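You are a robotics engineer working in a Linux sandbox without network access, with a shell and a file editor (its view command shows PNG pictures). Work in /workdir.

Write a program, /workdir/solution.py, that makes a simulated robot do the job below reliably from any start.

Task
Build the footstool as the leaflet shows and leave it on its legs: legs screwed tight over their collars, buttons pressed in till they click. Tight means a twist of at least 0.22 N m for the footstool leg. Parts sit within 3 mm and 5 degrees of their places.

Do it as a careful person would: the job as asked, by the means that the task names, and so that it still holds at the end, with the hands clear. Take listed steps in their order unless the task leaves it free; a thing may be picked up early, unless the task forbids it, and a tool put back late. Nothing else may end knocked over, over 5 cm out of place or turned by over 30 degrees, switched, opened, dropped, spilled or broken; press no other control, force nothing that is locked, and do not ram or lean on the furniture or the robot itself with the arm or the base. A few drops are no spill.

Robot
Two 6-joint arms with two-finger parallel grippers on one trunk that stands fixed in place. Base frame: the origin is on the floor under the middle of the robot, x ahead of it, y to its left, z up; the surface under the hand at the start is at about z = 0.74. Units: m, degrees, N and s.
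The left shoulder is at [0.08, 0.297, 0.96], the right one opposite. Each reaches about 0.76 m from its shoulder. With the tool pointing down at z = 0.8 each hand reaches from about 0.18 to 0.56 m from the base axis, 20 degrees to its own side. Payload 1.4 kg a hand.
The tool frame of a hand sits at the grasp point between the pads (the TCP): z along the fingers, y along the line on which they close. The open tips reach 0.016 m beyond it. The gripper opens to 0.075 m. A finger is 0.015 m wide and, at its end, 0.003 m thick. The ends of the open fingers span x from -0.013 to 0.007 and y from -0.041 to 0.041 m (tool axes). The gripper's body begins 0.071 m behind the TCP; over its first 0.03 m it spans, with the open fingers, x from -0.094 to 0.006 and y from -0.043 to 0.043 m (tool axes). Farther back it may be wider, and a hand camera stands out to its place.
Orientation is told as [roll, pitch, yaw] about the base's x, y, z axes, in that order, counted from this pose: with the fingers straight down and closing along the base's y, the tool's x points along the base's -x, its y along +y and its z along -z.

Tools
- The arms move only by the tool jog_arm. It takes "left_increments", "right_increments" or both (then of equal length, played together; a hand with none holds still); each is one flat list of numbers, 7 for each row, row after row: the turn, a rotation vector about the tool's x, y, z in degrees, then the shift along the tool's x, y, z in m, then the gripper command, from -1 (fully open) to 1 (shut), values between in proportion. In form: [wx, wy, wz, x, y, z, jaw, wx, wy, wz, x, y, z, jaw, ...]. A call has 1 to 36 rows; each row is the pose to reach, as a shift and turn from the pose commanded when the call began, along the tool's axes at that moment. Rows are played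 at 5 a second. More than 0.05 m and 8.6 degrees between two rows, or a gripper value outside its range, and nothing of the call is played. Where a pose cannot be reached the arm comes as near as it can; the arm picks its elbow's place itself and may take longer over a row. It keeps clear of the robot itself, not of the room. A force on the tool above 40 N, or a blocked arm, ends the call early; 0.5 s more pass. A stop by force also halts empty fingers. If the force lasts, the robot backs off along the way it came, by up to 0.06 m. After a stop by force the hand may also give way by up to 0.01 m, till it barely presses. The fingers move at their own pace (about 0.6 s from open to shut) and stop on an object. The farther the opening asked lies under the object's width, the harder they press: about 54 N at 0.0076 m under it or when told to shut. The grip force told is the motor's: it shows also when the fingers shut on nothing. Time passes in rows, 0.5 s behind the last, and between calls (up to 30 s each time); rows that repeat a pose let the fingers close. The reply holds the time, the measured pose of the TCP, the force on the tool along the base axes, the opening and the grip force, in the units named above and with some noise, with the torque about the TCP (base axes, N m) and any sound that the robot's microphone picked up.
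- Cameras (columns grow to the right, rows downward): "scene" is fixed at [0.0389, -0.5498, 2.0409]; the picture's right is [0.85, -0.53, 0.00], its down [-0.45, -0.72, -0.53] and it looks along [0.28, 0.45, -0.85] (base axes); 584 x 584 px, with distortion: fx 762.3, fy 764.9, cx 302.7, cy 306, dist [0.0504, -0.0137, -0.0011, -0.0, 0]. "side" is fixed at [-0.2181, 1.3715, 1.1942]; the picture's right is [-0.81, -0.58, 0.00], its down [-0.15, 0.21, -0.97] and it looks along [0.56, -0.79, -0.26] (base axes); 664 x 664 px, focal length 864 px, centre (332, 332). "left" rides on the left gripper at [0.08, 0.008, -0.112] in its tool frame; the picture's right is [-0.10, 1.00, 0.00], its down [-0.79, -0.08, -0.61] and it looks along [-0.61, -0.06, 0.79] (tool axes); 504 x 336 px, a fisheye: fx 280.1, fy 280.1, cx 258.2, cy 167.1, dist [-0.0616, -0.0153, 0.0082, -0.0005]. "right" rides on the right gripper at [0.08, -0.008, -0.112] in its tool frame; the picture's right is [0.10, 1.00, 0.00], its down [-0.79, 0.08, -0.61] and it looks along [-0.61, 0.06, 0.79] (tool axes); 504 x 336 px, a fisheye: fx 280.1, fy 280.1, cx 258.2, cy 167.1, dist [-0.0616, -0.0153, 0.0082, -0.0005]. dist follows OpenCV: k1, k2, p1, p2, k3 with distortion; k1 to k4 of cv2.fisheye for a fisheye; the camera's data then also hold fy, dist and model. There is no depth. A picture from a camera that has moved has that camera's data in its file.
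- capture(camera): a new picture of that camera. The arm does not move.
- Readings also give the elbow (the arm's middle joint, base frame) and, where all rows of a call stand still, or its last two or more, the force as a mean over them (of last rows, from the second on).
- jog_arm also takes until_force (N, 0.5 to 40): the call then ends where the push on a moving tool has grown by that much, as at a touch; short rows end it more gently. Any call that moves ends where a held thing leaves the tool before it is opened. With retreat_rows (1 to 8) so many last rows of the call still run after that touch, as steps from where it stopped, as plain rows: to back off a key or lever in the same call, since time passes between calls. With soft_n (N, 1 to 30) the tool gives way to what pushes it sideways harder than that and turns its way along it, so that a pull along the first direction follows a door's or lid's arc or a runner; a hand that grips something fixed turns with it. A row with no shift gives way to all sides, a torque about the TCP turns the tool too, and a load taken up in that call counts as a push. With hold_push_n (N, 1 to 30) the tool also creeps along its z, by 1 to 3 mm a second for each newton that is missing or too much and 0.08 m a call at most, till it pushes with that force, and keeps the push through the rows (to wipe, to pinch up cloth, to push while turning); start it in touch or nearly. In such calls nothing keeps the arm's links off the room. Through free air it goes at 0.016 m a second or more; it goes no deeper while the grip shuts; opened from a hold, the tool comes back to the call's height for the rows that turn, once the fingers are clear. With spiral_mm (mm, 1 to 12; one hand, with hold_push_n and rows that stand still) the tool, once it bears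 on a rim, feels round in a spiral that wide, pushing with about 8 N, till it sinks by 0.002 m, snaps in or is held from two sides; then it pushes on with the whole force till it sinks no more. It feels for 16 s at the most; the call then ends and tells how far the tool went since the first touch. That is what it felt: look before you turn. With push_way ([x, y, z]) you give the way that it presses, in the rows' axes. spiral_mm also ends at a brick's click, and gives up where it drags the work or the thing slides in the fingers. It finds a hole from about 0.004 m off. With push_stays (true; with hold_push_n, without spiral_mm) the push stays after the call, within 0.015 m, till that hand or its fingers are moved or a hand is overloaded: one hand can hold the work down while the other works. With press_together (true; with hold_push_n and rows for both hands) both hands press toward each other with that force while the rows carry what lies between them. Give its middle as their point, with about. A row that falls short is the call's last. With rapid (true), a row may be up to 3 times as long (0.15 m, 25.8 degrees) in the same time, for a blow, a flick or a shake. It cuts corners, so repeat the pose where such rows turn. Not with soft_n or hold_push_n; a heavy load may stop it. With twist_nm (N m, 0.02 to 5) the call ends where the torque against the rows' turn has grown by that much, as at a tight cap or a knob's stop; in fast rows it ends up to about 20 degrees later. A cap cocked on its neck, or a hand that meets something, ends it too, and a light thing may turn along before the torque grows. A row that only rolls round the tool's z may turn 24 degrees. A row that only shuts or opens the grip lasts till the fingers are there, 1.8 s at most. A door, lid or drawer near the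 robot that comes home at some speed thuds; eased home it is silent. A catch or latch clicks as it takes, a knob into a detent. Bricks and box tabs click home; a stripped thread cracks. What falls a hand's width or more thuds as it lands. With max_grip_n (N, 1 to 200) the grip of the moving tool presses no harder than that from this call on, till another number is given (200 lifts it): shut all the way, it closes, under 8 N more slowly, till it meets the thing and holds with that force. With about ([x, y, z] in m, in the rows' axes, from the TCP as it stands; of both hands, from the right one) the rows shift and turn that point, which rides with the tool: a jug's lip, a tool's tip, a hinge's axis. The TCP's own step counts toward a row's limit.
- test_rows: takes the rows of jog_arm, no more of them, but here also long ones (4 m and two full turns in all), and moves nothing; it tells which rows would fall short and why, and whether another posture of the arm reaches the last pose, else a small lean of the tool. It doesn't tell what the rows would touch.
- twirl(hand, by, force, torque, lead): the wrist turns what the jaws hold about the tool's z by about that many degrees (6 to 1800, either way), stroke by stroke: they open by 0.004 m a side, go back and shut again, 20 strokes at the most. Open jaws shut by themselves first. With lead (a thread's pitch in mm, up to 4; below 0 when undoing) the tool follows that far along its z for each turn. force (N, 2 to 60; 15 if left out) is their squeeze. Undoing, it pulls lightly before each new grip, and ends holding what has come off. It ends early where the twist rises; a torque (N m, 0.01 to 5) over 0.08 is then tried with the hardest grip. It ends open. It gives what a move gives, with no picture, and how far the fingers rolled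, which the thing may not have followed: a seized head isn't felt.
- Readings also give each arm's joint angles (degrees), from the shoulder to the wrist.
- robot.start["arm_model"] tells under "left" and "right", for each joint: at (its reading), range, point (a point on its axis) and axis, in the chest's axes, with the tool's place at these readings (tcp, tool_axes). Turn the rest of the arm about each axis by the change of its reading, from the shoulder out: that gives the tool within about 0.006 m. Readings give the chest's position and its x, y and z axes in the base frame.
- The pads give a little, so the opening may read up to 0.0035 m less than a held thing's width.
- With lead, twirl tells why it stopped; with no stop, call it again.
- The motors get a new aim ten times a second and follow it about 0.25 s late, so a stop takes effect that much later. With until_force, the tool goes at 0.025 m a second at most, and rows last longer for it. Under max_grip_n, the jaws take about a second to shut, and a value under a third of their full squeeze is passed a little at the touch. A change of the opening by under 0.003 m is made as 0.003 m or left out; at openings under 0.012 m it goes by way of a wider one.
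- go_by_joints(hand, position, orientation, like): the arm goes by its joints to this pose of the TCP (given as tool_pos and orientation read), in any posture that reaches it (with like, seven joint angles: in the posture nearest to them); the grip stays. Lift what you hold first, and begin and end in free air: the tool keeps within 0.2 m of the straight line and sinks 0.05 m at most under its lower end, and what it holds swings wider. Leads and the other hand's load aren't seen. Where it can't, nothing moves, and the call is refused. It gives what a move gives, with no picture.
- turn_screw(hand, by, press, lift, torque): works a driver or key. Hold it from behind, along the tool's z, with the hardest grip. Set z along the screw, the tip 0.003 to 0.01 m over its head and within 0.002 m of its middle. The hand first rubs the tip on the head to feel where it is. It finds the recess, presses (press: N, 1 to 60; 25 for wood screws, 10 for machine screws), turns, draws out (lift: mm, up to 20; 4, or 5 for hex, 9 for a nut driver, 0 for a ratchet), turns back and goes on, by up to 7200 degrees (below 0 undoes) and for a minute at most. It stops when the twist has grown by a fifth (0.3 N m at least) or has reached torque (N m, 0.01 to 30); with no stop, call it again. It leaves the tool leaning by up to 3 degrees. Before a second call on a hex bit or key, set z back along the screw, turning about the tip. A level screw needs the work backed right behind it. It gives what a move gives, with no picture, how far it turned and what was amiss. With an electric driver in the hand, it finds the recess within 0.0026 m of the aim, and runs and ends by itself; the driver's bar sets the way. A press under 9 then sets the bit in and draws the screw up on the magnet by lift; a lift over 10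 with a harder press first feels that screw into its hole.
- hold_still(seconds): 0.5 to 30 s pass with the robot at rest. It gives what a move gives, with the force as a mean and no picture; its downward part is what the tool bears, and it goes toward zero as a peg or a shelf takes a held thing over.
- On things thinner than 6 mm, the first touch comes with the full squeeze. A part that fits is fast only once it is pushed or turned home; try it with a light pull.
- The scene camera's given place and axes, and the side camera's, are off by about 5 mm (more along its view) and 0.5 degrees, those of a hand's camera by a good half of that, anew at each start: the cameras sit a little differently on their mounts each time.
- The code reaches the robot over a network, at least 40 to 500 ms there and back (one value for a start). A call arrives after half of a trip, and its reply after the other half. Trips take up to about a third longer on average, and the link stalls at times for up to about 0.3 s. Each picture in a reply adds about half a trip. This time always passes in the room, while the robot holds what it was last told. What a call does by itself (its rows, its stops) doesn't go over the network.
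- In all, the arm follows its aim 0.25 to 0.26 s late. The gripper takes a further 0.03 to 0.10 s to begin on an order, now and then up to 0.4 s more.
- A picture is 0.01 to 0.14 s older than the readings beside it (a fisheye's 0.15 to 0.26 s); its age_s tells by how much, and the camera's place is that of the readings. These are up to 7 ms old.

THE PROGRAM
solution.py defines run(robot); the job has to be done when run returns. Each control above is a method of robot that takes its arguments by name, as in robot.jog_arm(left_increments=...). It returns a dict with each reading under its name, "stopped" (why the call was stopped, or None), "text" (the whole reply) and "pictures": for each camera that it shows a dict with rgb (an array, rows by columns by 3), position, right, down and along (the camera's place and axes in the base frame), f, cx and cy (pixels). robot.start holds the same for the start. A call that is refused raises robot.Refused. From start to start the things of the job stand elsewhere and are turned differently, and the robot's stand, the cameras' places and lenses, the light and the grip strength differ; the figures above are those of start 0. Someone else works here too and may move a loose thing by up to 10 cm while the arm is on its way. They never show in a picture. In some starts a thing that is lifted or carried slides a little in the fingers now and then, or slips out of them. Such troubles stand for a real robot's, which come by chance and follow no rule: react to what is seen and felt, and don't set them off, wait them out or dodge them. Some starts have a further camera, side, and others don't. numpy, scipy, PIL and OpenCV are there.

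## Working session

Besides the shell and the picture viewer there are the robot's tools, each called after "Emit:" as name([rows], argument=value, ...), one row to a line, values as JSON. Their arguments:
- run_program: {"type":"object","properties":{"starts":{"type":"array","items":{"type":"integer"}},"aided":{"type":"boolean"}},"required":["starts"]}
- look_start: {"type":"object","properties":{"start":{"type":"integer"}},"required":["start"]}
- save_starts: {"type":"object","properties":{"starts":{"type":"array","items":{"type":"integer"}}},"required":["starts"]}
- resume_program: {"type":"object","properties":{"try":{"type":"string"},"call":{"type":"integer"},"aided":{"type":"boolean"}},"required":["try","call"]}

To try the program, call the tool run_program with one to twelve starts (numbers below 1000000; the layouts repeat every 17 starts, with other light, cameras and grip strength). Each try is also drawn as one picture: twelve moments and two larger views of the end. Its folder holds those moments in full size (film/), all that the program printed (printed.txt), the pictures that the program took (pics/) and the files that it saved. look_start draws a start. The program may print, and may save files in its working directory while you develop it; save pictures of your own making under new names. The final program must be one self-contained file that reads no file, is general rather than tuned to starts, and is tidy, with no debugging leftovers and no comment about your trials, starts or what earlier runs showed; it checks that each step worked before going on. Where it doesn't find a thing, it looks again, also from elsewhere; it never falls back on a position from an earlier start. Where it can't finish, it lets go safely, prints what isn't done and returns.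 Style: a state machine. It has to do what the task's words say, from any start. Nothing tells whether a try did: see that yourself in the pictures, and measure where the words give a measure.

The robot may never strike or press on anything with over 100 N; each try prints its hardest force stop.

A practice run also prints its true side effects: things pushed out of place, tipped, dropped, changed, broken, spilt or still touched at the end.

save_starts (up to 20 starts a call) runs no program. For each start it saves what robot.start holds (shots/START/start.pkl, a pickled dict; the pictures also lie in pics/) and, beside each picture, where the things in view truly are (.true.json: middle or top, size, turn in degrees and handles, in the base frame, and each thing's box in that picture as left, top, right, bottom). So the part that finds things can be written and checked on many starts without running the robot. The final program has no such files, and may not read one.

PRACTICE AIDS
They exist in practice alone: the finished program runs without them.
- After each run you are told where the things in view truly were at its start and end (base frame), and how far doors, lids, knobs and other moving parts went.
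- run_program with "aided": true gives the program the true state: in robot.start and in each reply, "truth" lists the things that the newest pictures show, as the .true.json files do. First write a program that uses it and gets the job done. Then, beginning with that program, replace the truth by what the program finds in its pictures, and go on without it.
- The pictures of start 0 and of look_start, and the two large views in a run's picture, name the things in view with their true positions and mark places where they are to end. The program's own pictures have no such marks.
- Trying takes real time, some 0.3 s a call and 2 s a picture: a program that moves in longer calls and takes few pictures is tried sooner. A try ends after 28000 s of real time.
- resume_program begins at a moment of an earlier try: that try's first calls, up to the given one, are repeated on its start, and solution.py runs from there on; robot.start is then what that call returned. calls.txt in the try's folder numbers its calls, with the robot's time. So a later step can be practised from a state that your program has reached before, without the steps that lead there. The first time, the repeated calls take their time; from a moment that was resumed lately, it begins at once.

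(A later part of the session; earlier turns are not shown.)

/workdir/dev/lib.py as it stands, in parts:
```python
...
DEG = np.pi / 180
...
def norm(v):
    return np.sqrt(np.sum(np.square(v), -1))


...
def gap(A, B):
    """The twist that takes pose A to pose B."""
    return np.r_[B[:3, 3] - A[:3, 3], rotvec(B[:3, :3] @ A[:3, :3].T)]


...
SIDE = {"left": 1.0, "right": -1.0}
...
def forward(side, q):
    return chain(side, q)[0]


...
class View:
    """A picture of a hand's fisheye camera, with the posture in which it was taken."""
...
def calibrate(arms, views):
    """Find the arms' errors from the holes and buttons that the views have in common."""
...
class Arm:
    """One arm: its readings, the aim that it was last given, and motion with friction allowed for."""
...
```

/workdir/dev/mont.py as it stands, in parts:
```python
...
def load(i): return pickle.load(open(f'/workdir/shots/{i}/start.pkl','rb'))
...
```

Emit:
run_program(starts=[0,2,3,6,7,8,10,11,12,13,14,16], aided=true)

```text
start 0: the program ran to its end; ended at 105 s after 64 calls; force stops 0; side effects: none; picture: runs/005_start0/film.png
truly, at the start (base frame, m): footstool frame middle [0.456, 0.343, 0.762], turned -91.0 degrees; leg collar middle [0.611, 0.11, 0.744], turned -1.0 degrees; leg collar middle [0.661, -0.061, 0.744], turned 50.0 degrees; leg collar middle [0.5, 0.032, 0.744], turned -95.0 degrees; leg collar middle [0.681, 0.077, 0.744], turned 32.0 degrees; footstool slat middle [0.284, 0.518, 0.746], turned 0.0 degrees; footstool slat middle [0.303, 0.245, 0.746], turned -178.0 degrees; footstool pad middle [0.493, 0.625, 0.767], turned 2.0 degrees; footstool leg middle [0.621, 0.389, 0.805], turned 129.0 degrees; footstool leg middle [0.694, -0.149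, 0.805], turned -124.0 degrees; footstool leg middle [0.254, 0.033, 0.805], turned 136.0 degrees; footstool leg middle [0.656, 0.216, 0.805], turned -62.0 degrees; footstool button middle [0.47, -0.09, 0.751], turned 74.0 degrees; footstool button middle [0.418, -0.139, 0.751], turned 122.0 degrees; footstool button middle [0.507, 0.166, 0.751], turned -121.0 degrees; footstool button middle [0.451, 0.148, 0.751], turned 149.0 degrees
truly, at the end (base frame, m): footstool frame middle [0.456, 0.343, 0.762], turned -91.0 degrees; leg collar middle [0.611, 0.11, 0.744], turned -1.0 degrees; leg collar middle [0.661, -0.061, 0.744], turned 50.0 degrees; leg collar middle [0.5, 0.032, 0.744], turned -95.0 degrees; leg collar middle [0.681, 0.077, 0.744], turned 32.0 degrees; footstool slat middle [0.284, 0.518, 0.746], turned 0.0 degrees; footstool slat middle [0.303, 0.245, 0.746], turned -178.0 degrees; footstool pad middle [0.493, 0.625, 0.767], turned 2.0 degrees; footstool leg middle [0.621, 0.389, 0.805], turned 129.0 degrees; footstool leg middle [0.694, -0.149, 0.805], turned -124.0 degrees; footstool leg middle [0.254, 0.033, 0.805], turned 136.0 degrees; footstool leg middle [0.656, 0.216, 0.805], turned -62.0 degrees; footstool button middle [0.47, -0.09, 0.751], turned 74.0 degrees; footstool button middle [0.418, -0.139, 0.751], turned 122.0 degrees; footstool button middle [0.507, 0.166, 0.751], turned -121.0 degrees; footstool button middle [0.451, 0.148, 0.751], turned 149.0 degrees

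start 2: the program ran to its end; ended at 101 s after 64 calls; force stops 0; side effects: none; picture: runs/005_start2/film.png
truly, at the start (base frame, m): footstool frame middle [0.502, 0.331, 0.762], turned -88.0 degrees; leg collar middle [0.562, 0.114, 0.744], turned 60.0 degrees; leg collar middle [0.634, -0.108, 0.744], turned -139.0 degrees; leg collar middle [0.548, 0.01, 0.744], turned -95.0 degrees; leg collar middle [0.478, -0.202, 0.744], turned -83.0 degrees; footstool slat middle [0.358, 0.414, 0.746], turned 0.0 degrees; footstool slat middle [0.347, 0.225, 0.746], turned -1.0 degrees; footstool pad middle [0.458, 0.718, 0.767], turned 108.0 degrees; footstool leg middle [0.321, 0.005, 0.805], turned 125.0 degrees; footstool leg middle [0.674, 0.387, 0.805], turned 1.0 degrees; footstool leg middle [0.677, 0.078, 0.805], turned 12.0 degrees; footstool leg middle [0.514, -0.121, 0.805], turned 96.0 degrees; footstool button middle [0.434, 0.14, 0.751], turned 24.0 degrees; footstool button middle [0.543, -0.19, 0.751], turned -179.0 degrees; footstool button middle [0.488, -0.191, 0.759], turned -101.0 degrees; footstool button middle [0.491, 0.021, 0.751], turned -43.0 degrees
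truly, at the end (base frame, m): footstool frame middle [0.502, 0.331, 0.762], turned -88.0 degrees; leg collar middle [0.562, 0.114, 0.744], turned 60.0 degrees; leg collar middle [0.634, -0.108, 0.744], turned -139.0 degrees; leg collar middle [0.548, 0.01, 0.744], turned -95.0 degrees; leg collar middle [0.478, -0.202, 0.744], turned -83.0 degrees; footstool slat middle [0.358, 0.414, 0.746], turned 0.0 degrees; footstool slat middle [0.347, 0.225, 0.746], turned -1.0 degrees; footstool pad middle [0.458, 0.718, 0.767], turned 108.0 degrees; footstool leg middle [0.321, 0.005, 0.805], turned 125.0 degrees; footstool leg middle [0.674, 0.387, 0.805], turned 1.0 degrees; footstool leg middle [0.677, 0.078, 0.805], turned 12.0 degrees; footstool leg middle [0.514, -0.121, 0.805], turned 96.0 degrees; footstool button middle [0.434, 0.14, 0.751], turned 24.0 degrees; footstool button middle [0.543, -0.19, 0.751], turned -179.0 degrees; footstool button middle [0.488, -0.191, 0.759], turned -101.0 degrees; footstool button middle [0.491, 0.021, 0.751], turned -43.0 degrees

start 3: the program ran to its end; ended at 122 s after 64 calls; force stops 0; side effects: none; picture: runs/005_start3/film.png
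truly, at the start (base frame, m): footstool frame middle [0.413, 0.092, 0.762], turned -102.0 degrees; leg collar middle [0.434, -0.151, 0.744], turned 96.0 degrees; leg collar middle [0.624, -0.458, 0.744], turned 63.0 degrees; leg collar middle [0.429, -0.343, 0.744], turned 77.0 degrees; leg collar middle [0.24, -0.422, 0.744], turned 128.0 degrees; footstool slat middle [0.23, 0.155, 0.746], turned -4.0 degrees; footstool slat middle [0.221, -0.099, 0.746], turned 7.0 degrees; footstool pad middle [0.382, 0.45, 0.767], turned -121.0 degrees; footstool leg middle [0.594, 0.069, 0.805], turned -76.0 degrees; footstool leg middle [0.521, -0.163, 0.805], turned 76.0 degrees; footstool leg middle [0.515, -0.474, 0.805], turned 15.0 degrees; footstool leg middle [0.691, -0.228, 0.805], turned -131.0 degrees; footstool button middle [0.382, -0.447, 0.751], turned 166.0 degrees; footstool button middle [0.586, -0.333, 0.751], turned -124.0 degrees; footstool button middle [0.41, -0.247, 0.751], turned -148.0 degrees; footstool button middle [0.321, -0.115, 0.751], turned -9.0 degrees
truly, at the end (base frame, m): footstool frame middle [0.413, 0.092, 0.762], turned -102.0 degrees; leg collar middle [0.434, -0.151, 0.744], turned 96.0 degrees; leg collar middle [0.624, -0.458, 0.744], turned 63.0 degrees; leg collar middle [0.429, -0.343, 0.744], turned 77.0 degrees; leg collar middle [0.24, -0.422, 0.744], turned 128.0 degrees; footstool slat middle [0.23, 0.155, 0.746], turned -4.0 degrees; footstool slat middle [0.221, -0.099, 0.746], turned 7.0 degrees; footstool pad middle [0.382, 0.45, 0.767], turned -121.0 degrees; footstool leg middle [0.594, 0.069, 0.805], turned -76.0 degrees; footstool leg middle [0.521, -0.163, 0.805], turned 76.0 degrees; footstool leg middle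 [0.515, -0.474, 0.805], turned 15.0 degrees; footstool leg middle [0.691, -0.228, 0.805], turned -131.0 degrees; footstool button middle [0.382, -0.447, 0.751], turned 166.0 degrees; footstool button middle [0.586, -0.333, 0.751], turned -124.0 degrees; footstool button middle [0.41, -0.247, 0.751], turned -148.0 degrees; footstool button middle [0.321, -0.115, 0.751], turned -9.0 degrees

start 6: the program ran to its end; ended at 99 s after 64 calls; force stops 0; side effects: none; picture: runs/005_start6/film.png
truly, at the start (base frame, m): footstool frame middle [0.432, 0.046, 0.762], turned -92.0 degrees; leg collar middle [0.598, -0.004, 0.744], turned 67.0 degrees; leg collar middle [0.376, -0.163, 0.744], turned -115.0 degrees; leg collar middle [0.225, -0.23, 0.744], turned 43.0 degrees; leg collar middle [0.56, -0.502, 0.744], turned -92.0 degrees; footstool slat middle [0.235, 0.105, 0.746], turned -22.0 degrees; footstool slat middle [0.288, -0.076, 0.746], turned -2.0 degrees; footstool pad middle [0.387, 0.375, 0.767], turned -79.0 degrees; footstool leg middle [0.502, -0.189, 0.805], turned 4.0 degrees; footstool leg middle [0.385, -0.501, 0.805], turned 150.0 degrees; footstool leg middle [0.604, -0.18, 0.805], turned -3.0 degrees; footstool leg middle [0.229, -0.404, 0.805], turned 1.0 degrees; footstool button middle [0.573, -0.302, 0.751], turned 66.0 degrees; footstool button middle [0.532, -0.379, 0.751], turned 138.0 degrees; footstool button middle [0.643, -0.268, 0.751], turned 73.0 degrees; footstool button middle [0.437, -0.238, 0.751], turned 159.0 degrees
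truly, at the end (base frame, m): footstool frame middle [0.432, 0.046, 0.762], turned -92.0 degrees; leg collar middle [0.598, -0.004, 0.744], turned 67.0 degrees; leg collar middle [0.376, -0.163, 0.744], turned -115.0 degrees; leg collar middle [0.225, -0.23, 0.744], turned 43.0 degrees; leg collar middle [0.56, -0.502, 0.744], turned -92.0 degrees; footstool slat middle [0.235, 0.105, 0.746], turned -22.0 degrees; footstool slat middle [0.288, -0.076, 0.746], turned -2.0 degrees; footstool pad middle [0.387, 0.375, 0.767], turned -79.0 degrees; footstool leg middle [0.502, -0.189, 0.805], turned 4.0 degrees; footstool leg middle [0.385, -0.501, 0.805], turned 150.0 degrees; footstool leg middle [0.604, -0.18, 0.805], turned -3.0 degrees; footstool leg middle [0.229, -0.404, 0.805], turned 1.0 degrees; footstool button middle [0.573, -0.302, 0.751], turned 66.0 degrees; footstool button middle [0.532, -0.379, 0.751], turned 138.0 degrees; footstool button middle [0.643, -0.268, 0.751], turned 73.0 degrees; footstool button middle [0.437, -0.238, 0.751], turned 159.0 degrees

start 7: the program ran to its end; ended at 109 s after 64 calls; force stops 0; side effects: none; picture: runs/005_start7/film.png
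truly, at the start (base frame, m): footstool frame middle [0.465, 0.224, 0.762], turned -96.0 degrees; leg collar middle [0.512, 0.014, 0.744], turned -113.0 degrees; leg collar middle [0.703, -0.186, 0.744], turned 172.0 degrees; leg collar middle [0.499, -0.113, 0.744], turned -120.0 degrees; leg collar middle [0.491, -0.193, 0.744], turned -85.0 degrees; footstool slat middle [0.3, 0.32, 0.746], turned 0.0 degrees; footstool slat middle [0.305, 0.097, 0.746], turned 5.0 degrees; footstool pad middle [0.446, 0.599, 0.767], turned -112.0 degrees; footstool leg middle [0.602, -0.103, 0.805], turned 123.0 degrees; footstool leg middle [0.503, -0.297, 0.805], turned -44.0 degrees; footstool leg middle [0.642, -0.281, 0.805], turned 173.0 degrees; footstool leg middle [0.551, -0.233, 0.805], turned -98.0 degrees; footstool button middle [0.493, -0.109, 0.759], turned -87.0 degrees; footstool button middle [0.24, 0.227, 0.751], turned -20.0 degrees; footstool button middle [0.591, -0.014, 0.751], turned 20.0 degrees; footstool button middle [0.255, -0.122, 0.751], turned 1.0 degrees
truly, at the end (base frame, m): footstool frame middle [0.465, 0.224, 0.762], turned -96.0 degrees; leg collar middle [0.512, 0.014, 0.744], turned -113.0 degrees; leg collar middle [0.703, -0.186, 0.744], turned 172.0 degrees; leg collar middle [0.499, -0.113, 0.744], turned -120.0 degrees; leg collar middle [0.491, -0.193, 0.744], turned -85.0 degrees; footstool slat middle [0.3, 0.32, 0.746], turned 0.0 degrees; footstool slat middle [0.305, 0.097, 0.746], turned 5.0 degrees; footstool pad middle [0.446, 0.599, 0.767], turned -112.0 degrees; footstool leg middle [0.602, -0.103, 0.805], turned 123.0 degrees; footstool leg middle [0.503, -0.297, 0.805], turned -44.0 degrees; footstool leg middle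 [0.642, -0.281, 0.805], turned 173.0 degrees; footstool leg middle [0.551, -0.233, 0.805], turned -98.0 degrees; footstool button middle [0.493, -0.109, 0.759], turned -87.0 degrees; footstool button middle [0.24, 0.227, 0.751], turned -20.0 degrees; footstool button middle [0.591, -0.014, 0.751], turned 20.0 degrees; footstool button middle [0.255, -0.122, 0.751], turned 1.0 degrees

start 8: the program ran to its end; ended at 107 s after 64 calls; force stops 0; side effects: none; picture: runs/005_start8/film.png
truly, at the start (base frame, m): footstool frame middle [0.515, 0.12, 0.762], turned -90.0 degrees; leg collar middle [0.547, -0.163, 0.744], turned -137.0 degrees; leg collar middle [0.515, -0.332, 0.744], turned 77.0 degrees; leg collar middle [0.35, -0.375, 0.744], turned -30.0 degrees; leg collar middle [0.699, -0.186, 0.744], turned 162.0 degrees; footstool slat middle [0.353, 0.243, 0.746], turned -9.0 degrees; footstool slat middle [0.354, 0.021, 0.746], turned 14.0 degrees; footstool pad middle [0.51, 0.451, 0.767], turned 0.0 degrees; footstool leg middle [0.619, -0.16, 0.805], turned -56.0 degrees; footstool leg middle [0.693, 0.033, 0.805], turned -140.0 degrees; footstool leg middle [0.596, -0.341, 0.805], turned 172.0 degrees; footstool leg middle [0.505, -0.433, 0.805], turned -158.0 degrees; footstool button middle [0.44, -0.341, 0.751], turned 122.0 degrees; footstool button middle [0.329, -0.215, 0.751], turned 149.0 degrees; footstool button middle [0.521, -0.272, 0.751], turned -174.0 degrees; footstool button middle [0.518, -0.067, 0.751], turned 136.0 degrees
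truly, at the end (base frame, m): footstool frame middle [0.515, 0.12, 0.762], turned -90.0 degrees; leg collar middle [0.547, -0.163, 0.744], turned -137.0 degrees; leg collar middle [0.515, -0.332, 0.744], turned 77.0 degrees; leg collar middle [0.35, -0.375, 0.744], turned -30.0 degrees; leg collar middle [0.699, -0.186, 0.744], turned 162.0 degrees; footstool slat middle [0.353, 0.243, 0.746], turned -9.0 degrees; footstool slat middle [0.354, 0.021, 0.746], turned 14.0 degrees; footstool pad middle [0.51, 0.451, 0.767], turned 0.0 degrees; footstool leg middle [0.619, -0.16, 0.805], turned -56.0 degrees; footstool leg middle [0.693, 0.033, 0.805], turned -140.0 degrees; footstool leg middle [0.596, -0.341, 0.805], turned 172.0 degrees; footstool leg middle [0.505, -0.433, 0.805], turned -158.0 degrees; footstool button middle [0.44, -0.341, 0.751], turned 122.0 degrees; footstool button middle [0.329, -0.215, 0.751], turned 149.0 degrees; footstool button middle [0.521, -0.272, 0.751], turned -174.0 degrees; footstool button middle [0.518, -0.067, 0.751], turned 136.0 degrees

start 10: the program ran to its end; ended at 101 s after 64 calls; force stops 0; side effects: none; picture: runs/005_start10/film.png
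truly, at the start (base frame, m): footstool frame middle [0.519, 0.21, 0.762], turned 173.0 degrees; leg collar middle [0.392, -0.006, 0.744], turned -70.0 degrees; leg collar middle [0.638, -0.008, 0.744], turned 26.0 degrees; leg collar middle [0.443, -0.323, 0.744], turned 48.0 degrees; leg collar middle [0.276, -0.216, 0.744], turned -178.0 degrees; footstool slat middle [0.293, 0.247, 0.746], turned 2.0 degrees; footstool slat middle [0.284, 0.062, 0.746], turned 170.0 degrees; footstool pad middle [0.5, 0.548, 0.767], turned -5.0 degrees; footstool leg middle [0.524, -0.193, 0.805], turned 97.0 degrees; footstool leg middle [0.673, -0.082, 0.805], turned 98.0 degrees; footstool leg middle [0.711, -0.229, 0.805], turned 79.0 degrees; footstool leg middle [0.734, -0.162, 0.805], turned 26.0 degrees; footstool button middle [0.506, -0.072, 0.751], turned 178.0 degrees; footstool button middle [0.429, -0.091, 0.748], turned -78.0 degrees; footstool button middle [0.266, -0.115, 0.751], turned -53.0 degrees; footstool button middle [0.326, -0.326, 0.751], turned -120.0 degrees
truly, at the end (base frame, m): footstool frame middle [0.519, 0.21, 0.762], turned 173.0 degrees; leg collar middle [0.392, -0.006, 0.744], turned -70.0 degrees; leg collar middle [0.638, -0.008, 0.744], turned 26.0 degrees; leg collar middle [0.443, -0.323, 0.744], turned 48.0 degrees; leg collar middle [0.276, -0.216, 0.744], turned -178.0 degrees; footstool slat middle [0.293, 0.247, 0.746], turned 2.0 degrees; footstool slat middle [0.284, 0.062, 0.746], turned 170.0 degrees; footstool pad middle [0.5, 0.548, 0.767], turned -5.0 degrees; footstool leg middle [0.524, -0.193, 0.805], turned 97.0 degrees; footstool leg middle [0.673, -0.082, 0.805], turned 98.0 degrees; footstool leg middle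 [0.711, -0.229, 0.805], turned 79.0 degrees; footstool leg middle [0.734, -0.162, 0.805], turned 26.0 degrees; footstool button middle [0.506, -0.072, 0.751], turned 178.0 degrees; footstool button middle [0.429, -0.091, 0.748], turned -78.0 degrees; footstool button middle [0.266, -0.115, 0.751], turned -53.0 degrees; footstool button middle [0.326, -0.326, 0.751], turned -120.0 degrees

start 11: the program ran to its end; ended at 122 s after 64 calls; force stops 0; side effects: none; picture: runs/005_start11/film.png
truly, at the start (base frame, m): footstool frame middle [0.351, 0.226, 0.762], turned -96.0 degrees; leg collar middle [0.534, 0.045, 0.744], turned -102.0 degrees; leg collar middle [0.257, -0.271, 0.744], turned 179.0 degrees; leg collar middle [0.434, -0.122, 0.744], turned -115.0 degrees; leg collar middle [0.355, -0.273, 0.744], turned 24.0 degrees; footstool slat middle [0.177, 0.32, 0.746], turned 3.0 degrees; footstool slat middle [0.183, 0.094, 0.746], turned 6.0 degrees; footstool pad middle [0.325, 0.599, 0.767], turned 69.0 degrees; footstool leg middle [0.435, -0.003, 0.805], turned -115.0 degrees; footstool leg middle [0.606, 0.018, 0.805], turned 89.0 degrees; footstool leg middle [0.56, -0.085, 0.805], turned 47.0 degrees; footstool leg middle [0.507, -0.179, 0.805], turned -111.0 degrees; footstool button middle [0.361, -0.163, 0.751], turned 69.0 degrees; footstool button middle [0.445, -0.121, 0.759], turned 138.0 degrees; footstool button middle [0.172, -0.143, 0.751], turned 5.0 degrees; footstool button middle [0.175, -0.071, 0.751], turned 122.0 degrees
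truly, at the end (base frame, m): footstool frame middle [0.351, 0.226, 0.762], turned -96.0 degrees; leg collar middle [0.534, 0.045, 0.744], turned -102.0 degrees; leg collar middle [0.257, -0.271, 0.744], turned 179.0 degrees; leg collar middle [0.434, -0.122, 0.744], turned -115.0 degrees; leg collar middle [0.355, -0.273, 0.744], turned 24.0 degrees; footstool slat middle [0.177, 0.32, 0.746], turned 3.0 degrees; footstool slat middle [0.183, 0.094, 0.746], turned 6.0 degrees; footstool pad middle [0.325, 0.599, 0.767], turned 69.0 degrees; footstool leg middle [0.435, -0.003, 0.805], turned -115.0 degrees; footstool leg middle [0.606, 0.018, 0.805], turned 89.0 degrees; footstool leg middle [0.56, -0.085, 0.805], turned 47.0 degrees; footstool leg middle [0.507, -0.179, 0.805], turned -111.0 degrees; footstool button middle [0.361, -0.163, 0.751], turned 69.0 degrees; footstool button middle [0.445, -0.121, 0.759], turned 138.0 degrees; footstool button middle [0.172, -0.143, 0.751], turned 5.0 degrees; footstool button middle [0.175, -0.071, 0.751], turned 122.0 degrees

start 12: the program ran to its end; ended at 126 s after 64 calls; force stops 0; side effects: none; picture: runs/005_start12/film.png
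truly, at the start (base frame, m): footstool frame middle [0.498, 0.231, 0.762], turned -179.0 degrees; leg collar middle [0.506, 0.018, 0.744], turned -94.0 degrees; leg collar middle [0.604, -0.076, 0.744], turned -101.0 degrees; leg collar middle [0.51, -0.239, 0.744], turned 66.0 degrees; leg collar middle [0.267, -0.074, 0.744], turned 45.0 degrees; footstool slat middle [0.318, 0.265, 0.746], turned 1.0 degrees; footstool slat middle [0.373, 0.048, 0.746], turned 82.0 degrees; footstool pad middle [0.469, 0.541, 0.767], turned 36.0 degrees; footstool leg middle [0.568, 0.016, 0.805], turned -15.0 degrees; footstool leg middle [0.495, -0.381, 0.805], turned 67.0 degrees; footstool leg middle [0.52, -0.098, 0.805], turned -22.0 degrees; footstool leg middle [0.264, -0.183, 0.805], turned -78.0 degrees; footstool button middle [0.746, -0.194, 0.751], turned -4.0 degrees; footstool button middle [0.728, -0.029, 0.751], turned -31.0 degrees; footstool button middle [0.508, 0.02, 0.751], turned -56.0 degrees; footstool button middle [0.473, -0.16, 0.751], turned 137.0 degrees
truly, at the end (base frame, m): footstool frame middle [0.498, 0.231, 0.762], turned -179.0 degrees; leg collar middle [0.506, 0.018, 0.744], turned -94.0 degrees; leg collar middle [0.604, -0.076, 0.744], turned -101.0 degrees; leg collar middle [0.51, -0.239, 0.744], turned 66.0 degrees; leg collar middle [0.267, -0.074, 0.744], turned 45.0 degrees; footstool slat middle [0.318, 0.265, 0.746], turned 1.0 degrees; footstool slat middle [0.373, 0.048, 0.746], turned 82.0 degrees; footstool pad middle [0.469, 0.541, 0.767], turned 36.0 degrees; footstool leg middle [0.568, 0.016, 0.805], turned -15.0 degrees; footstool leg middle [0.495, -0.381, 0.805], turned 67.0 degrees; footstool leg middle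 [0.52, -0.098, 0.805], turned -22.0 degrees; footstool leg middle [0.264, -0.183, 0.805], turned -78.0 degrees; footstool button middle [0.746, -0.194, 0.751], turned -4.0 degrees; footstool button middle [0.728, -0.029, 0.751], turned -31.0 degrees; footstool button middle [0.508, 0.02, 0.751], turned -56.0 degrees; footstool button middle [0.473, -0.16, 0.751], turned 137.0 degrees

start 13: the program ran to its end; ended at 112 s after 64 calls; force stops 0; side effects: none; picture: runs/005_start13/film.png
truly, at the start (base frame, m): footstool frame middle [0.392, 0.124, 0.762], turned -172.0 degrees; leg collar middle [0.561, -0.112, 0.744], turned -125.0 degrees; leg collar middle [0.445, -0.133, 0.744], turned 86.0 degrees; leg collar middle [0.443, -0.377, 0.744], turned -114.0 degrees; leg collar middle [0.43, -0.287, 0.744], turned 134.0 degrees; footstool slat middle [0.2, 0.263, 0.746], turned 0.0 degrees; footstool slat middle [0.18, -0.002, 0.746], turned 5.0 degrees; footstool pad middle [0.393, 0.492, 0.767], turned -79.0 degrees; footstool leg middle [0.439, -0.061, 0.805], turned -133.0 degrees; footstool leg middle [0.539, -0.044, 0.805], turned -85.0 degrees; footstool leg middle [0.485, -0.197, 0.805], turned -50.0 degrees; footstool leg middle [0.252, -0.382, 0.805], turned -57.0 degrees; footstool button middle [0.366, -0.24, 0.751], turned 74.0 degrees; footstool button middle [0.359, -0.052, 0.751], turned -127.0 degrees; footstool button middle [0.363, -0.155, 0.751], turned -53.0 degrees; footstool button middle [0.182, -0.126, 0.751], turned -39.0 degrees
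truly, at the end (base frame, m): footstool frame middle [0.392, 0.124, 0.762], turned -172.0 degrees; leg collar middle [0.561, -0.112, 0.744], turned -125.0 degrees; leg collar middle [0.445, -0.133, 0.744], turned 86.0 degrees; leg collar middle [0.443, -0.377, 0.744], turned -114.0 degrees; leg collar middle [0.43, -0.287, 0.744], turned 134.0 degrees; footstool slat middle [0.2, 0.263, 0.746], turned 0.0 degrees; footstool pad middle [0.393, 0.492, 0.767], turned -79.0 degrees; footstool leg middle [0.439, -0.061, 0.805], turned -133.0 degrees; footstool leg middle [0.539, -0.044, 0.805], turned -85.0 degrees; footstool leg middle [0.485, -0.197, 0.805], turned -50.0 degrees; footstool leg middle [0.252, -0.382, 0.805], turned -57.0 degrees; footstool button middle [0.366, -0.24, 0.751], turned 74.0 degrees; footstool button middle [0.359, -0.052, 0.751], turned -127.0 degrees; footstool button middle [0.363, -0.155, 0.751], turned -53.0 degrees; footstool button middle [0.595, -0.341, 0.751], turned -160.0 degrees; footstool button middle [0.423, -0.223, 0.751], turned 32.0 degrees

start 14: the program ran to its end; ended at 103 s after 64 calls; force stops 0; side effects: none; picture: runs/005_start14/film.png
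truly, at the start (base frame, m): footstool frame middle [0.537, 0.109, 0.762], turned -102.0 degrees; leg collar middle [0.262, 0.096, 0.744], turned -103.0 degrees; leg collar middle [0.306, -0.353, 0.744], turned 0.0 degrees; leg collar middle [0.641, -0.429, 0.744], turned -149.0 degrees; leg collar middle [0.268, -0.218, 0.744], turned -140.0 degrees; footstool slat middle [0.349, 0.16, 0.746], turned 172.0 degrees; footstool slat middle [0.264, -0.083, 0.746], turned -4.0 degrees; footstool pad middle [0.598, 0.501, 0.767], turned -2.0 degrees; footstool leg middle [0.603, -0.126, 0.805], turned -136.0 degrees; footstool leg middle [0.598, -0.295, 0.805], turned -105.0 degrees; footstool leg middle [0.539, -0.156, 0.805], turned 91.0 degrees; footstool leg middle [0.76, -0.32, 0.805], turned -50.0 degrees; footstool button middle [0.48, -0.135, 0.751], turned 140.0 degrees; footstool button middle [0.337, 0.023, 0.751], turned -162.0 degrees; footstool button middle [0.467, -0.416, 0.751], turned -15.0 degrees; footstool button middle [0.379, -0.053, 0.751], turned 10.0 degrees
truly, at the end (base frame, m): footstool frame middle [0.537, 0.109, 0.762], turned -102.0 degrees; leg collar middle [0.262, 0.096, 0.744], turned -103.0 degrees; leg collar middle [0.306, -0.353, 0.744], turned 0.0 degrees; leg collar middle [0.641, -0.429, 0.744], turned -149.0 degrees; leg collar middle [0.268, -0.218, 0.744], turned -140.0 degrees; footstool slat middle [0.349, 0.16, 0.746], turned 172.0 degrees; footstool slat middle [0.264, -0.083, 0.746], turned -4.0 degrees; footstool pad middle [0.598, 0.501, 0.767], turned -2.0 degrees; footstool leg middle [0.603, -0.126, 0.805], turned -136.0 degrees; footstool leg middle [0.598, -0.295, 0.805], turned -105.0 degrees; footstool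 leg middle [0.539, -0.156, 0.805], turned 91.0 degrees; footstool leg middle [0.76, -0.32, 0.805], turned -50.0 degrees; footstool button middle [0.48, -0.135, 0.751], turned 140.0 degrees; footstool button middle [0.337, 0.023, 0.751], turned -162.0 degrees; footstool button middle [0.467, -0.416, 0.751], turned -15.0 degrees; footstool button middle [0.379, -0.053, 0.751], turned 10.0 degrees

start 16: the program ran to its end; ended at 101 s after 64 calls; force stops 0; side effects: none; picture: runs/005_start16/film.png
truly, at the start (base frame, m): footstool frame middle [0.48, 0.225, 0.762], turned 1.0 degrees; leg collar middle [0.607, 0.043, 0.744], turned 124.0 degrees; leg collar middle [0.435, 0.086, 0.744], turned 2.0 degrees; leg collar middle [0.593, -0.112, 0.744], turned 116.0 degrees; leg collar middle [0.31, -0.234, 0.744], turned 91.0 degrees; footstool slat middle [0.373, 0.435, 0.746], turned -79.0 degrees; footstool slat middle [0.286, 0.188, 0.746], turned -9.0 degrees; footstool pad middle [0.403, 0.652, 0.767], turned 90.0 degrees; footstool leg middle [0.504, 0.027, 0.805], turned 33.0 degrees; footstool leg middle [0.598, -0.032, 0.805], turned -50.0 degrees; footstool leg middle [0.798, -0.086, 0.805], turned -41.0 degrees; footstool leg middle [0.508, -0.251, 0.805], turned -77.0 degrees; footstool button middle [0.267, 0.031, 0.751], turned -92.0 degrees; footstool button middle [0.613, -0.224, 0.751], turned -24.0 degrees; footstool button middle [0.52, -0.154, 0.751], turned 178.0 degrees; footstool button middle [0.508, -0.083, 0.751], turned -108.0 degrees
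truly, at the end (base frame, m): footstool frame middle [0.48, 0.225, 0.762], turned 1.0 degrees; leg collar middle [0.607, 0.043, 0.744], turned 124.0 degrees; leg collar middle [0.435, 0.086, 0.744], turned 2.0 degrees; leg collar middle [0.593, -0.112, 0.744], turned 116.0 degrees; leg collar middle [0.31, -0.234, 0.744], turned 91.0 degrees; footstool slat middle [0.373, 0.435, 0.746], turned -79.0 degrees; footstool slat middle [0.286, 0.188, 0.746], turned -9.0 degrees; footstool pad middle [0.403, 0.652, 0.767], turned 90.0 degrees; footstool leg middle [0.504, 0.027, 0.805], turned 33.0 degrees; footstool leg middle [0.598, -0.032, 0.805], turned -50.0 degrees; footstool leg middle [0.798, -0.086, 0.805], turned -41.0 degrees; footstool leg middle [0.508, -0.251, 0.805], turned -77.0 degrees; footstool button middle [0.267, 0.031, 0.751], turned -92.0 degrees; footstool button middle [0.613, -0.224, 0.751], turned -24.0 degrees; footstool button middle [0.52, -0.154, 0.751], turned 178.0 degrees; footstool button middle [0.508, -0.083, 0.751], turned -108.0 degrees
```

```bash
cd /workdir && ls -l --time-style=full-iso runs/005_*/survey.pkl | cut -c40-; cat > dev/off.py <<'E'
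import sys,pickle,glob,time; sys.path.insert(0,'/workdir/dev')
from lib import *
import lib
np.set_printoptions(precision=2,suppress=True,linewidth=170)
def load_survey(d):
    vs,mounts,start=pickle.load(open(d+'/survey.pkl','rb'))
    class R: pass
    r=R(); r.start=start
    arms={s:Arm(r,s) for s in SIDE}; views=[]
    for x in vs:
        a=arms[x['side']]; a.q,a.slack=x['posture'][:2]; a.opening=x['opening']
        p=dict(start['pictures'][x['side']]); p['rgb']=x['rgb']
        views.append(View(p,a))
    return arms,views,start['truth']
def show(ims,name='a',cols=2,z=1):
    ims=[cv2.resize(np.clip(i,0,255).astype(np.uint8),None,fx=z,fy=z,interpolation=cv2.INTER_CUBIC) for i in ims]
    while len(ims)%cols: ims.append(ims[0]*0)
    cv2.imwrite(f'/workdir/view/{name}.png',np.vstack([np.hstack(ims[i:i+cols]) for i in range(0,len(ims),cols)])[...,::-1])
E
cat > /tmp/a.py <<'E'
from off import *
View.free=lambda s,p:(p[:,1]<235)|(np.abs(p[:,0]-258)>175)
for st in (0,2,3,6,7,8,10,11,12,13,14,16):
    arms,V,T=load_survey(f'/workdir/runs/005_start{st}'); t0=time.time()
    M=calibrate(list(arms.values()),V)
    C=np.array([[*t['centre'][:2],.748] for t in T if 'collar' in t['name']])
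    P=np.array([m.place for m in M if m.kind=='dot'])
    d=np.array([P[norm(P-c).argmin()]-c for c in C])*1e3; d=d[norm(d)<25]
    print(st,[v.paired for v in V],len(M),'off',d.mean(0),'sd',d.std(0),len(d),round(time.time()-t0,1),'mount',arms['left'].errors.values[36:39]*1e3,arms['right'].errors.values[36:39]*1e3)
    if st==7:
        ims=[]
        for s in SIDE:
            W=[v for v in V if v.arm.side==s]
            g=np.median([np.hypot(cv2.Sobel(np.log(v.rgb+10),-1,1,0),cv2.Sobel(np.log(v.rgb+10),-1,0,1)) for v in W],0)
            ims.append((np.mean([v.rgb for v in W],0)+g*120)[100:,70:450])
        show(ims,cols=1,z=3)
F=np.array([x for d in glob.glob('/workdir/runs/005_*') for x in pickle.load(open(d+'/fine.pkl','rb'))]).reshape(-1,3,4,6)
E=np.array([[norm(gap(forward('right',x[3]),forward('right',x[1]))[:3]) for x in f] for f in F])*1e3
print('fine err',np.median(E,0),np.percentile(E,90,axis=0))
x=F[:,0]/DEG; s=np.sign(x[:,1]-x[:,0])
for j in range(6): print(j,[ (round(np.mean((x[:,3]-x[:,1])[s[:,j]==k,j]),2),round(np.std((x[:,3]-x[:,1])[s[:,j]==k,j]),2)) for k in(1,-1)])
E
PYTHONPATH=dev python3 /tmp/a.py | sed 's/np.float64//g'
```

```text
12-24 08:49:46.437042778 +0000 runs/005_start0/survey.pkl
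12-24 08:49:09.285041420 +0000 runs/005_start10/survey.pkl
12-24 08:49:26.829042061 +0000 runs/005_start11/survey.pkl
12-24 08:49:47.361042811 +0000 runs/005_start12/survey.pkl
12-24 08:49:16.893103866 +0000 runs/005_start13/survey.pkl
12-24 08:49:47.865113220 +0000 runs/005_start14/survey.pkl
12-24 08:49:49.365042885 +0000 runs/005_start16/survey.pkl
12-24 08:48:36.753040231 +0000 runs/005_start2/survey.pkl
12-24 08:48:42.069040425 +0000 runs/005_start3/survey.pkl
12-24 08:48:46.229040577 +0000 runs/005_start6/survey.pkl
12-24 08:49:23.493041939 +0000 runs/005_start7/survey.pkl
12-24 08:48:42.465040439 +0000 runs/005_start8/survey.pklTraceback (most recent call last):
  File "/tmp/a.py", line 1, in <module>
    from off import *
  File "/workdir/dev/off.py", line 2, in <module>
    from lib import *
  File "/workdir/dev/lib.py", line 12, in <module>
    import cv2
ModuleNotFoundError: No module named 'cv2'
```

View /workdir/view/a.png

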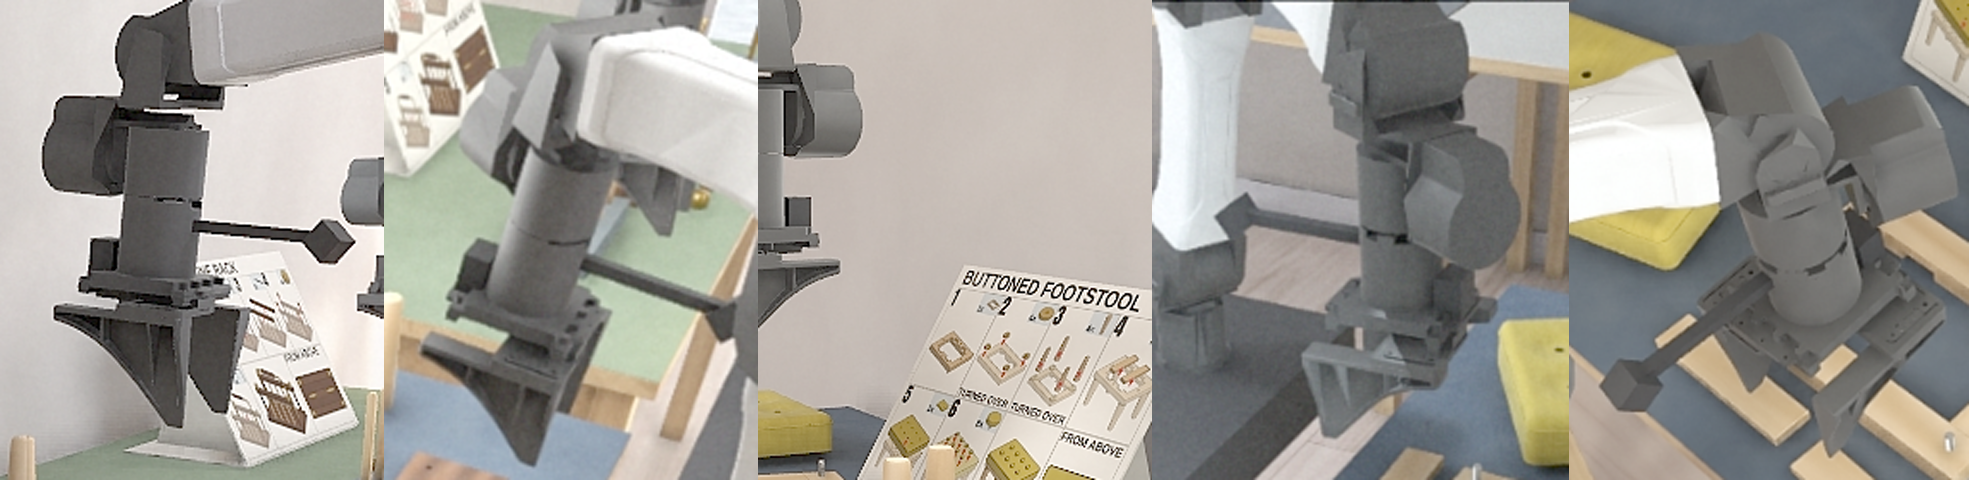

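```bash
cd /workdir && cp /tmp/a.py dev/tmp.py && python3 dev/tmp.py | sed 's/np.float64//g'
```

```text
0 [0, 8, 6, 4, 9, 8, 5, 6, 11, 14, 10, 9, 0, 3, 0, 4] 28 off [-0.95 -5.37  2.86] sd [0.34 0.51 1.87] 4 0.3 mount [-0.15  0.54 -0.2 ] [-0.42 -1.84 -0.42]
2 [0, 12, 9, 0, 4, 0, 3, 7, 15, 11, 9, 11, 0, 9, 0, 8] 26 off [ 8.06 -2.99  2.35] sd [0.93 1.18 1.62] 4 0.3 mount [ 2.65 -1.27 -0.41] [ 0.5   1.74 -0.47]
3 [0, 0, 3, 0, 0, 0, 0, 0, 5, 0, 0, 13, 9, 16, 11, 12] 21 off [-2.3   0.51  5.32] sd [0.31 0.49 1.36] 3 0.2 mount [ 0.35 -0.15 -0.14] [ 0.68  1.14 -0.59]
6 [0, 5, 10, 4, 6, 5, 0, 8, 8, 0, 0, 11, 7, 12, 10, 12] 29 off [4.68 1.63 1.42] sd [2.37 1.44 0.56] 3 0.3 mount [-1.91 -0.16 -1.21] [4.68 0.69 0.29]
7 [0, 11, 10, 0, 3, 0, 6, 6, 14, 7, 4, 11, 0, 6, 3, 9] 26 off [-6.63 -1.79  4.91] sd [0.97 2.01 2.03] 3 0.3 mount [ 1.14 -2.32  1.03] [2.47 1.23 0.34]
8 [0, 4, 11, 0, 0, 0, 5, 0, 15, 0, 3, 14, 4, 10, 7, 17] 26 off [ 8.74 -5.65  5.17] sd [2.21 2.58 1.07] 4 0.3 mount [-5.84 -3.57 -0.16] [-5.35  4.45 -1.12]
10 [0, 10, 11, 0, 5, 0, 4, 3, 13, 0, 0, 12, 3, 9, 0, 11] 24 off [-4.35 -2.87  2.26] sd [0.87 0.74 1.17] 4 0.2 mount [ 0.32 -1.12 -0.26] [ 2.95 -1.85  0.83]
11 [0, 14, 7, 0, 8, 3, 7, 8, 13, 8, 0, 14, 0, 15, 0, 14] 26 off [-0.56 -4.09  3.39] sd [1.68 1.52 2.46] 4 0.2 mount [ 1.14 -0.27  0.17] [-1.74  1.91 -0.62]
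12 [0, 8, 15, 0, 0, 0, 0, 0, 14, 4, 8, 13, 4, 10, 4, 15] 20 off [-8.17  1.71  4.65] sd [0.48 0.25 0.57] 3 0.3 mount [ 0.64  0.28 -0.36] [ 1.43 -0.94 -0.05]
13 [0, 7, 6, 0, 3, 0, 4, 6, 10, 0, 0, 14, 5, 16, 8, 15] 28 off [-0.86 -1.62  2.76] sd [0.51 0.6  1.8 ] 4 0.3 mount [ 2.31  0.24 -1.06] [ 1.07  2.91 -0.63]
14 [0, 8, 11, 0, 3, 0, 0, 0, 15, 3, 0, 13, 6, 14, 9, 13] 21 off [ 0.86 -3.44  3.65] sd [0.99 0.37 0.59] 4 0.3 mount [-0.23  0.52 -0.45] [ 1.18  2.12 -0.21]
16 [0, 12, 10, 0, 10, 0, 6, 7, 15, 11, 5, 13, 0, 10, 0, 8] 28 off [ -4.11 -10.51   2.13] sd [2.04 1.96 2.32] 4 0.3 mount [-3.65 -2.59  0.78] [ 3.6  -2.05 -0.  ]
fine err [1.72 1.45 1.51] [3.39 3.02 2.95]
0 [((0.04), (0.08)), ((0.01), (0.12))]
1 [((-0.06), (0.24)), ((0.14), (0.21))]
2 [((0.25), (0.27)), ((0.1), (0.26))]
3 [((0.03), (0.23)), ((-0.05), (0.18))]
4 [((0.06), (0.11)), ((-0.06), (0.13))]
5 [((0.04), (0.13)), ((-0.05), (0.15))]
```

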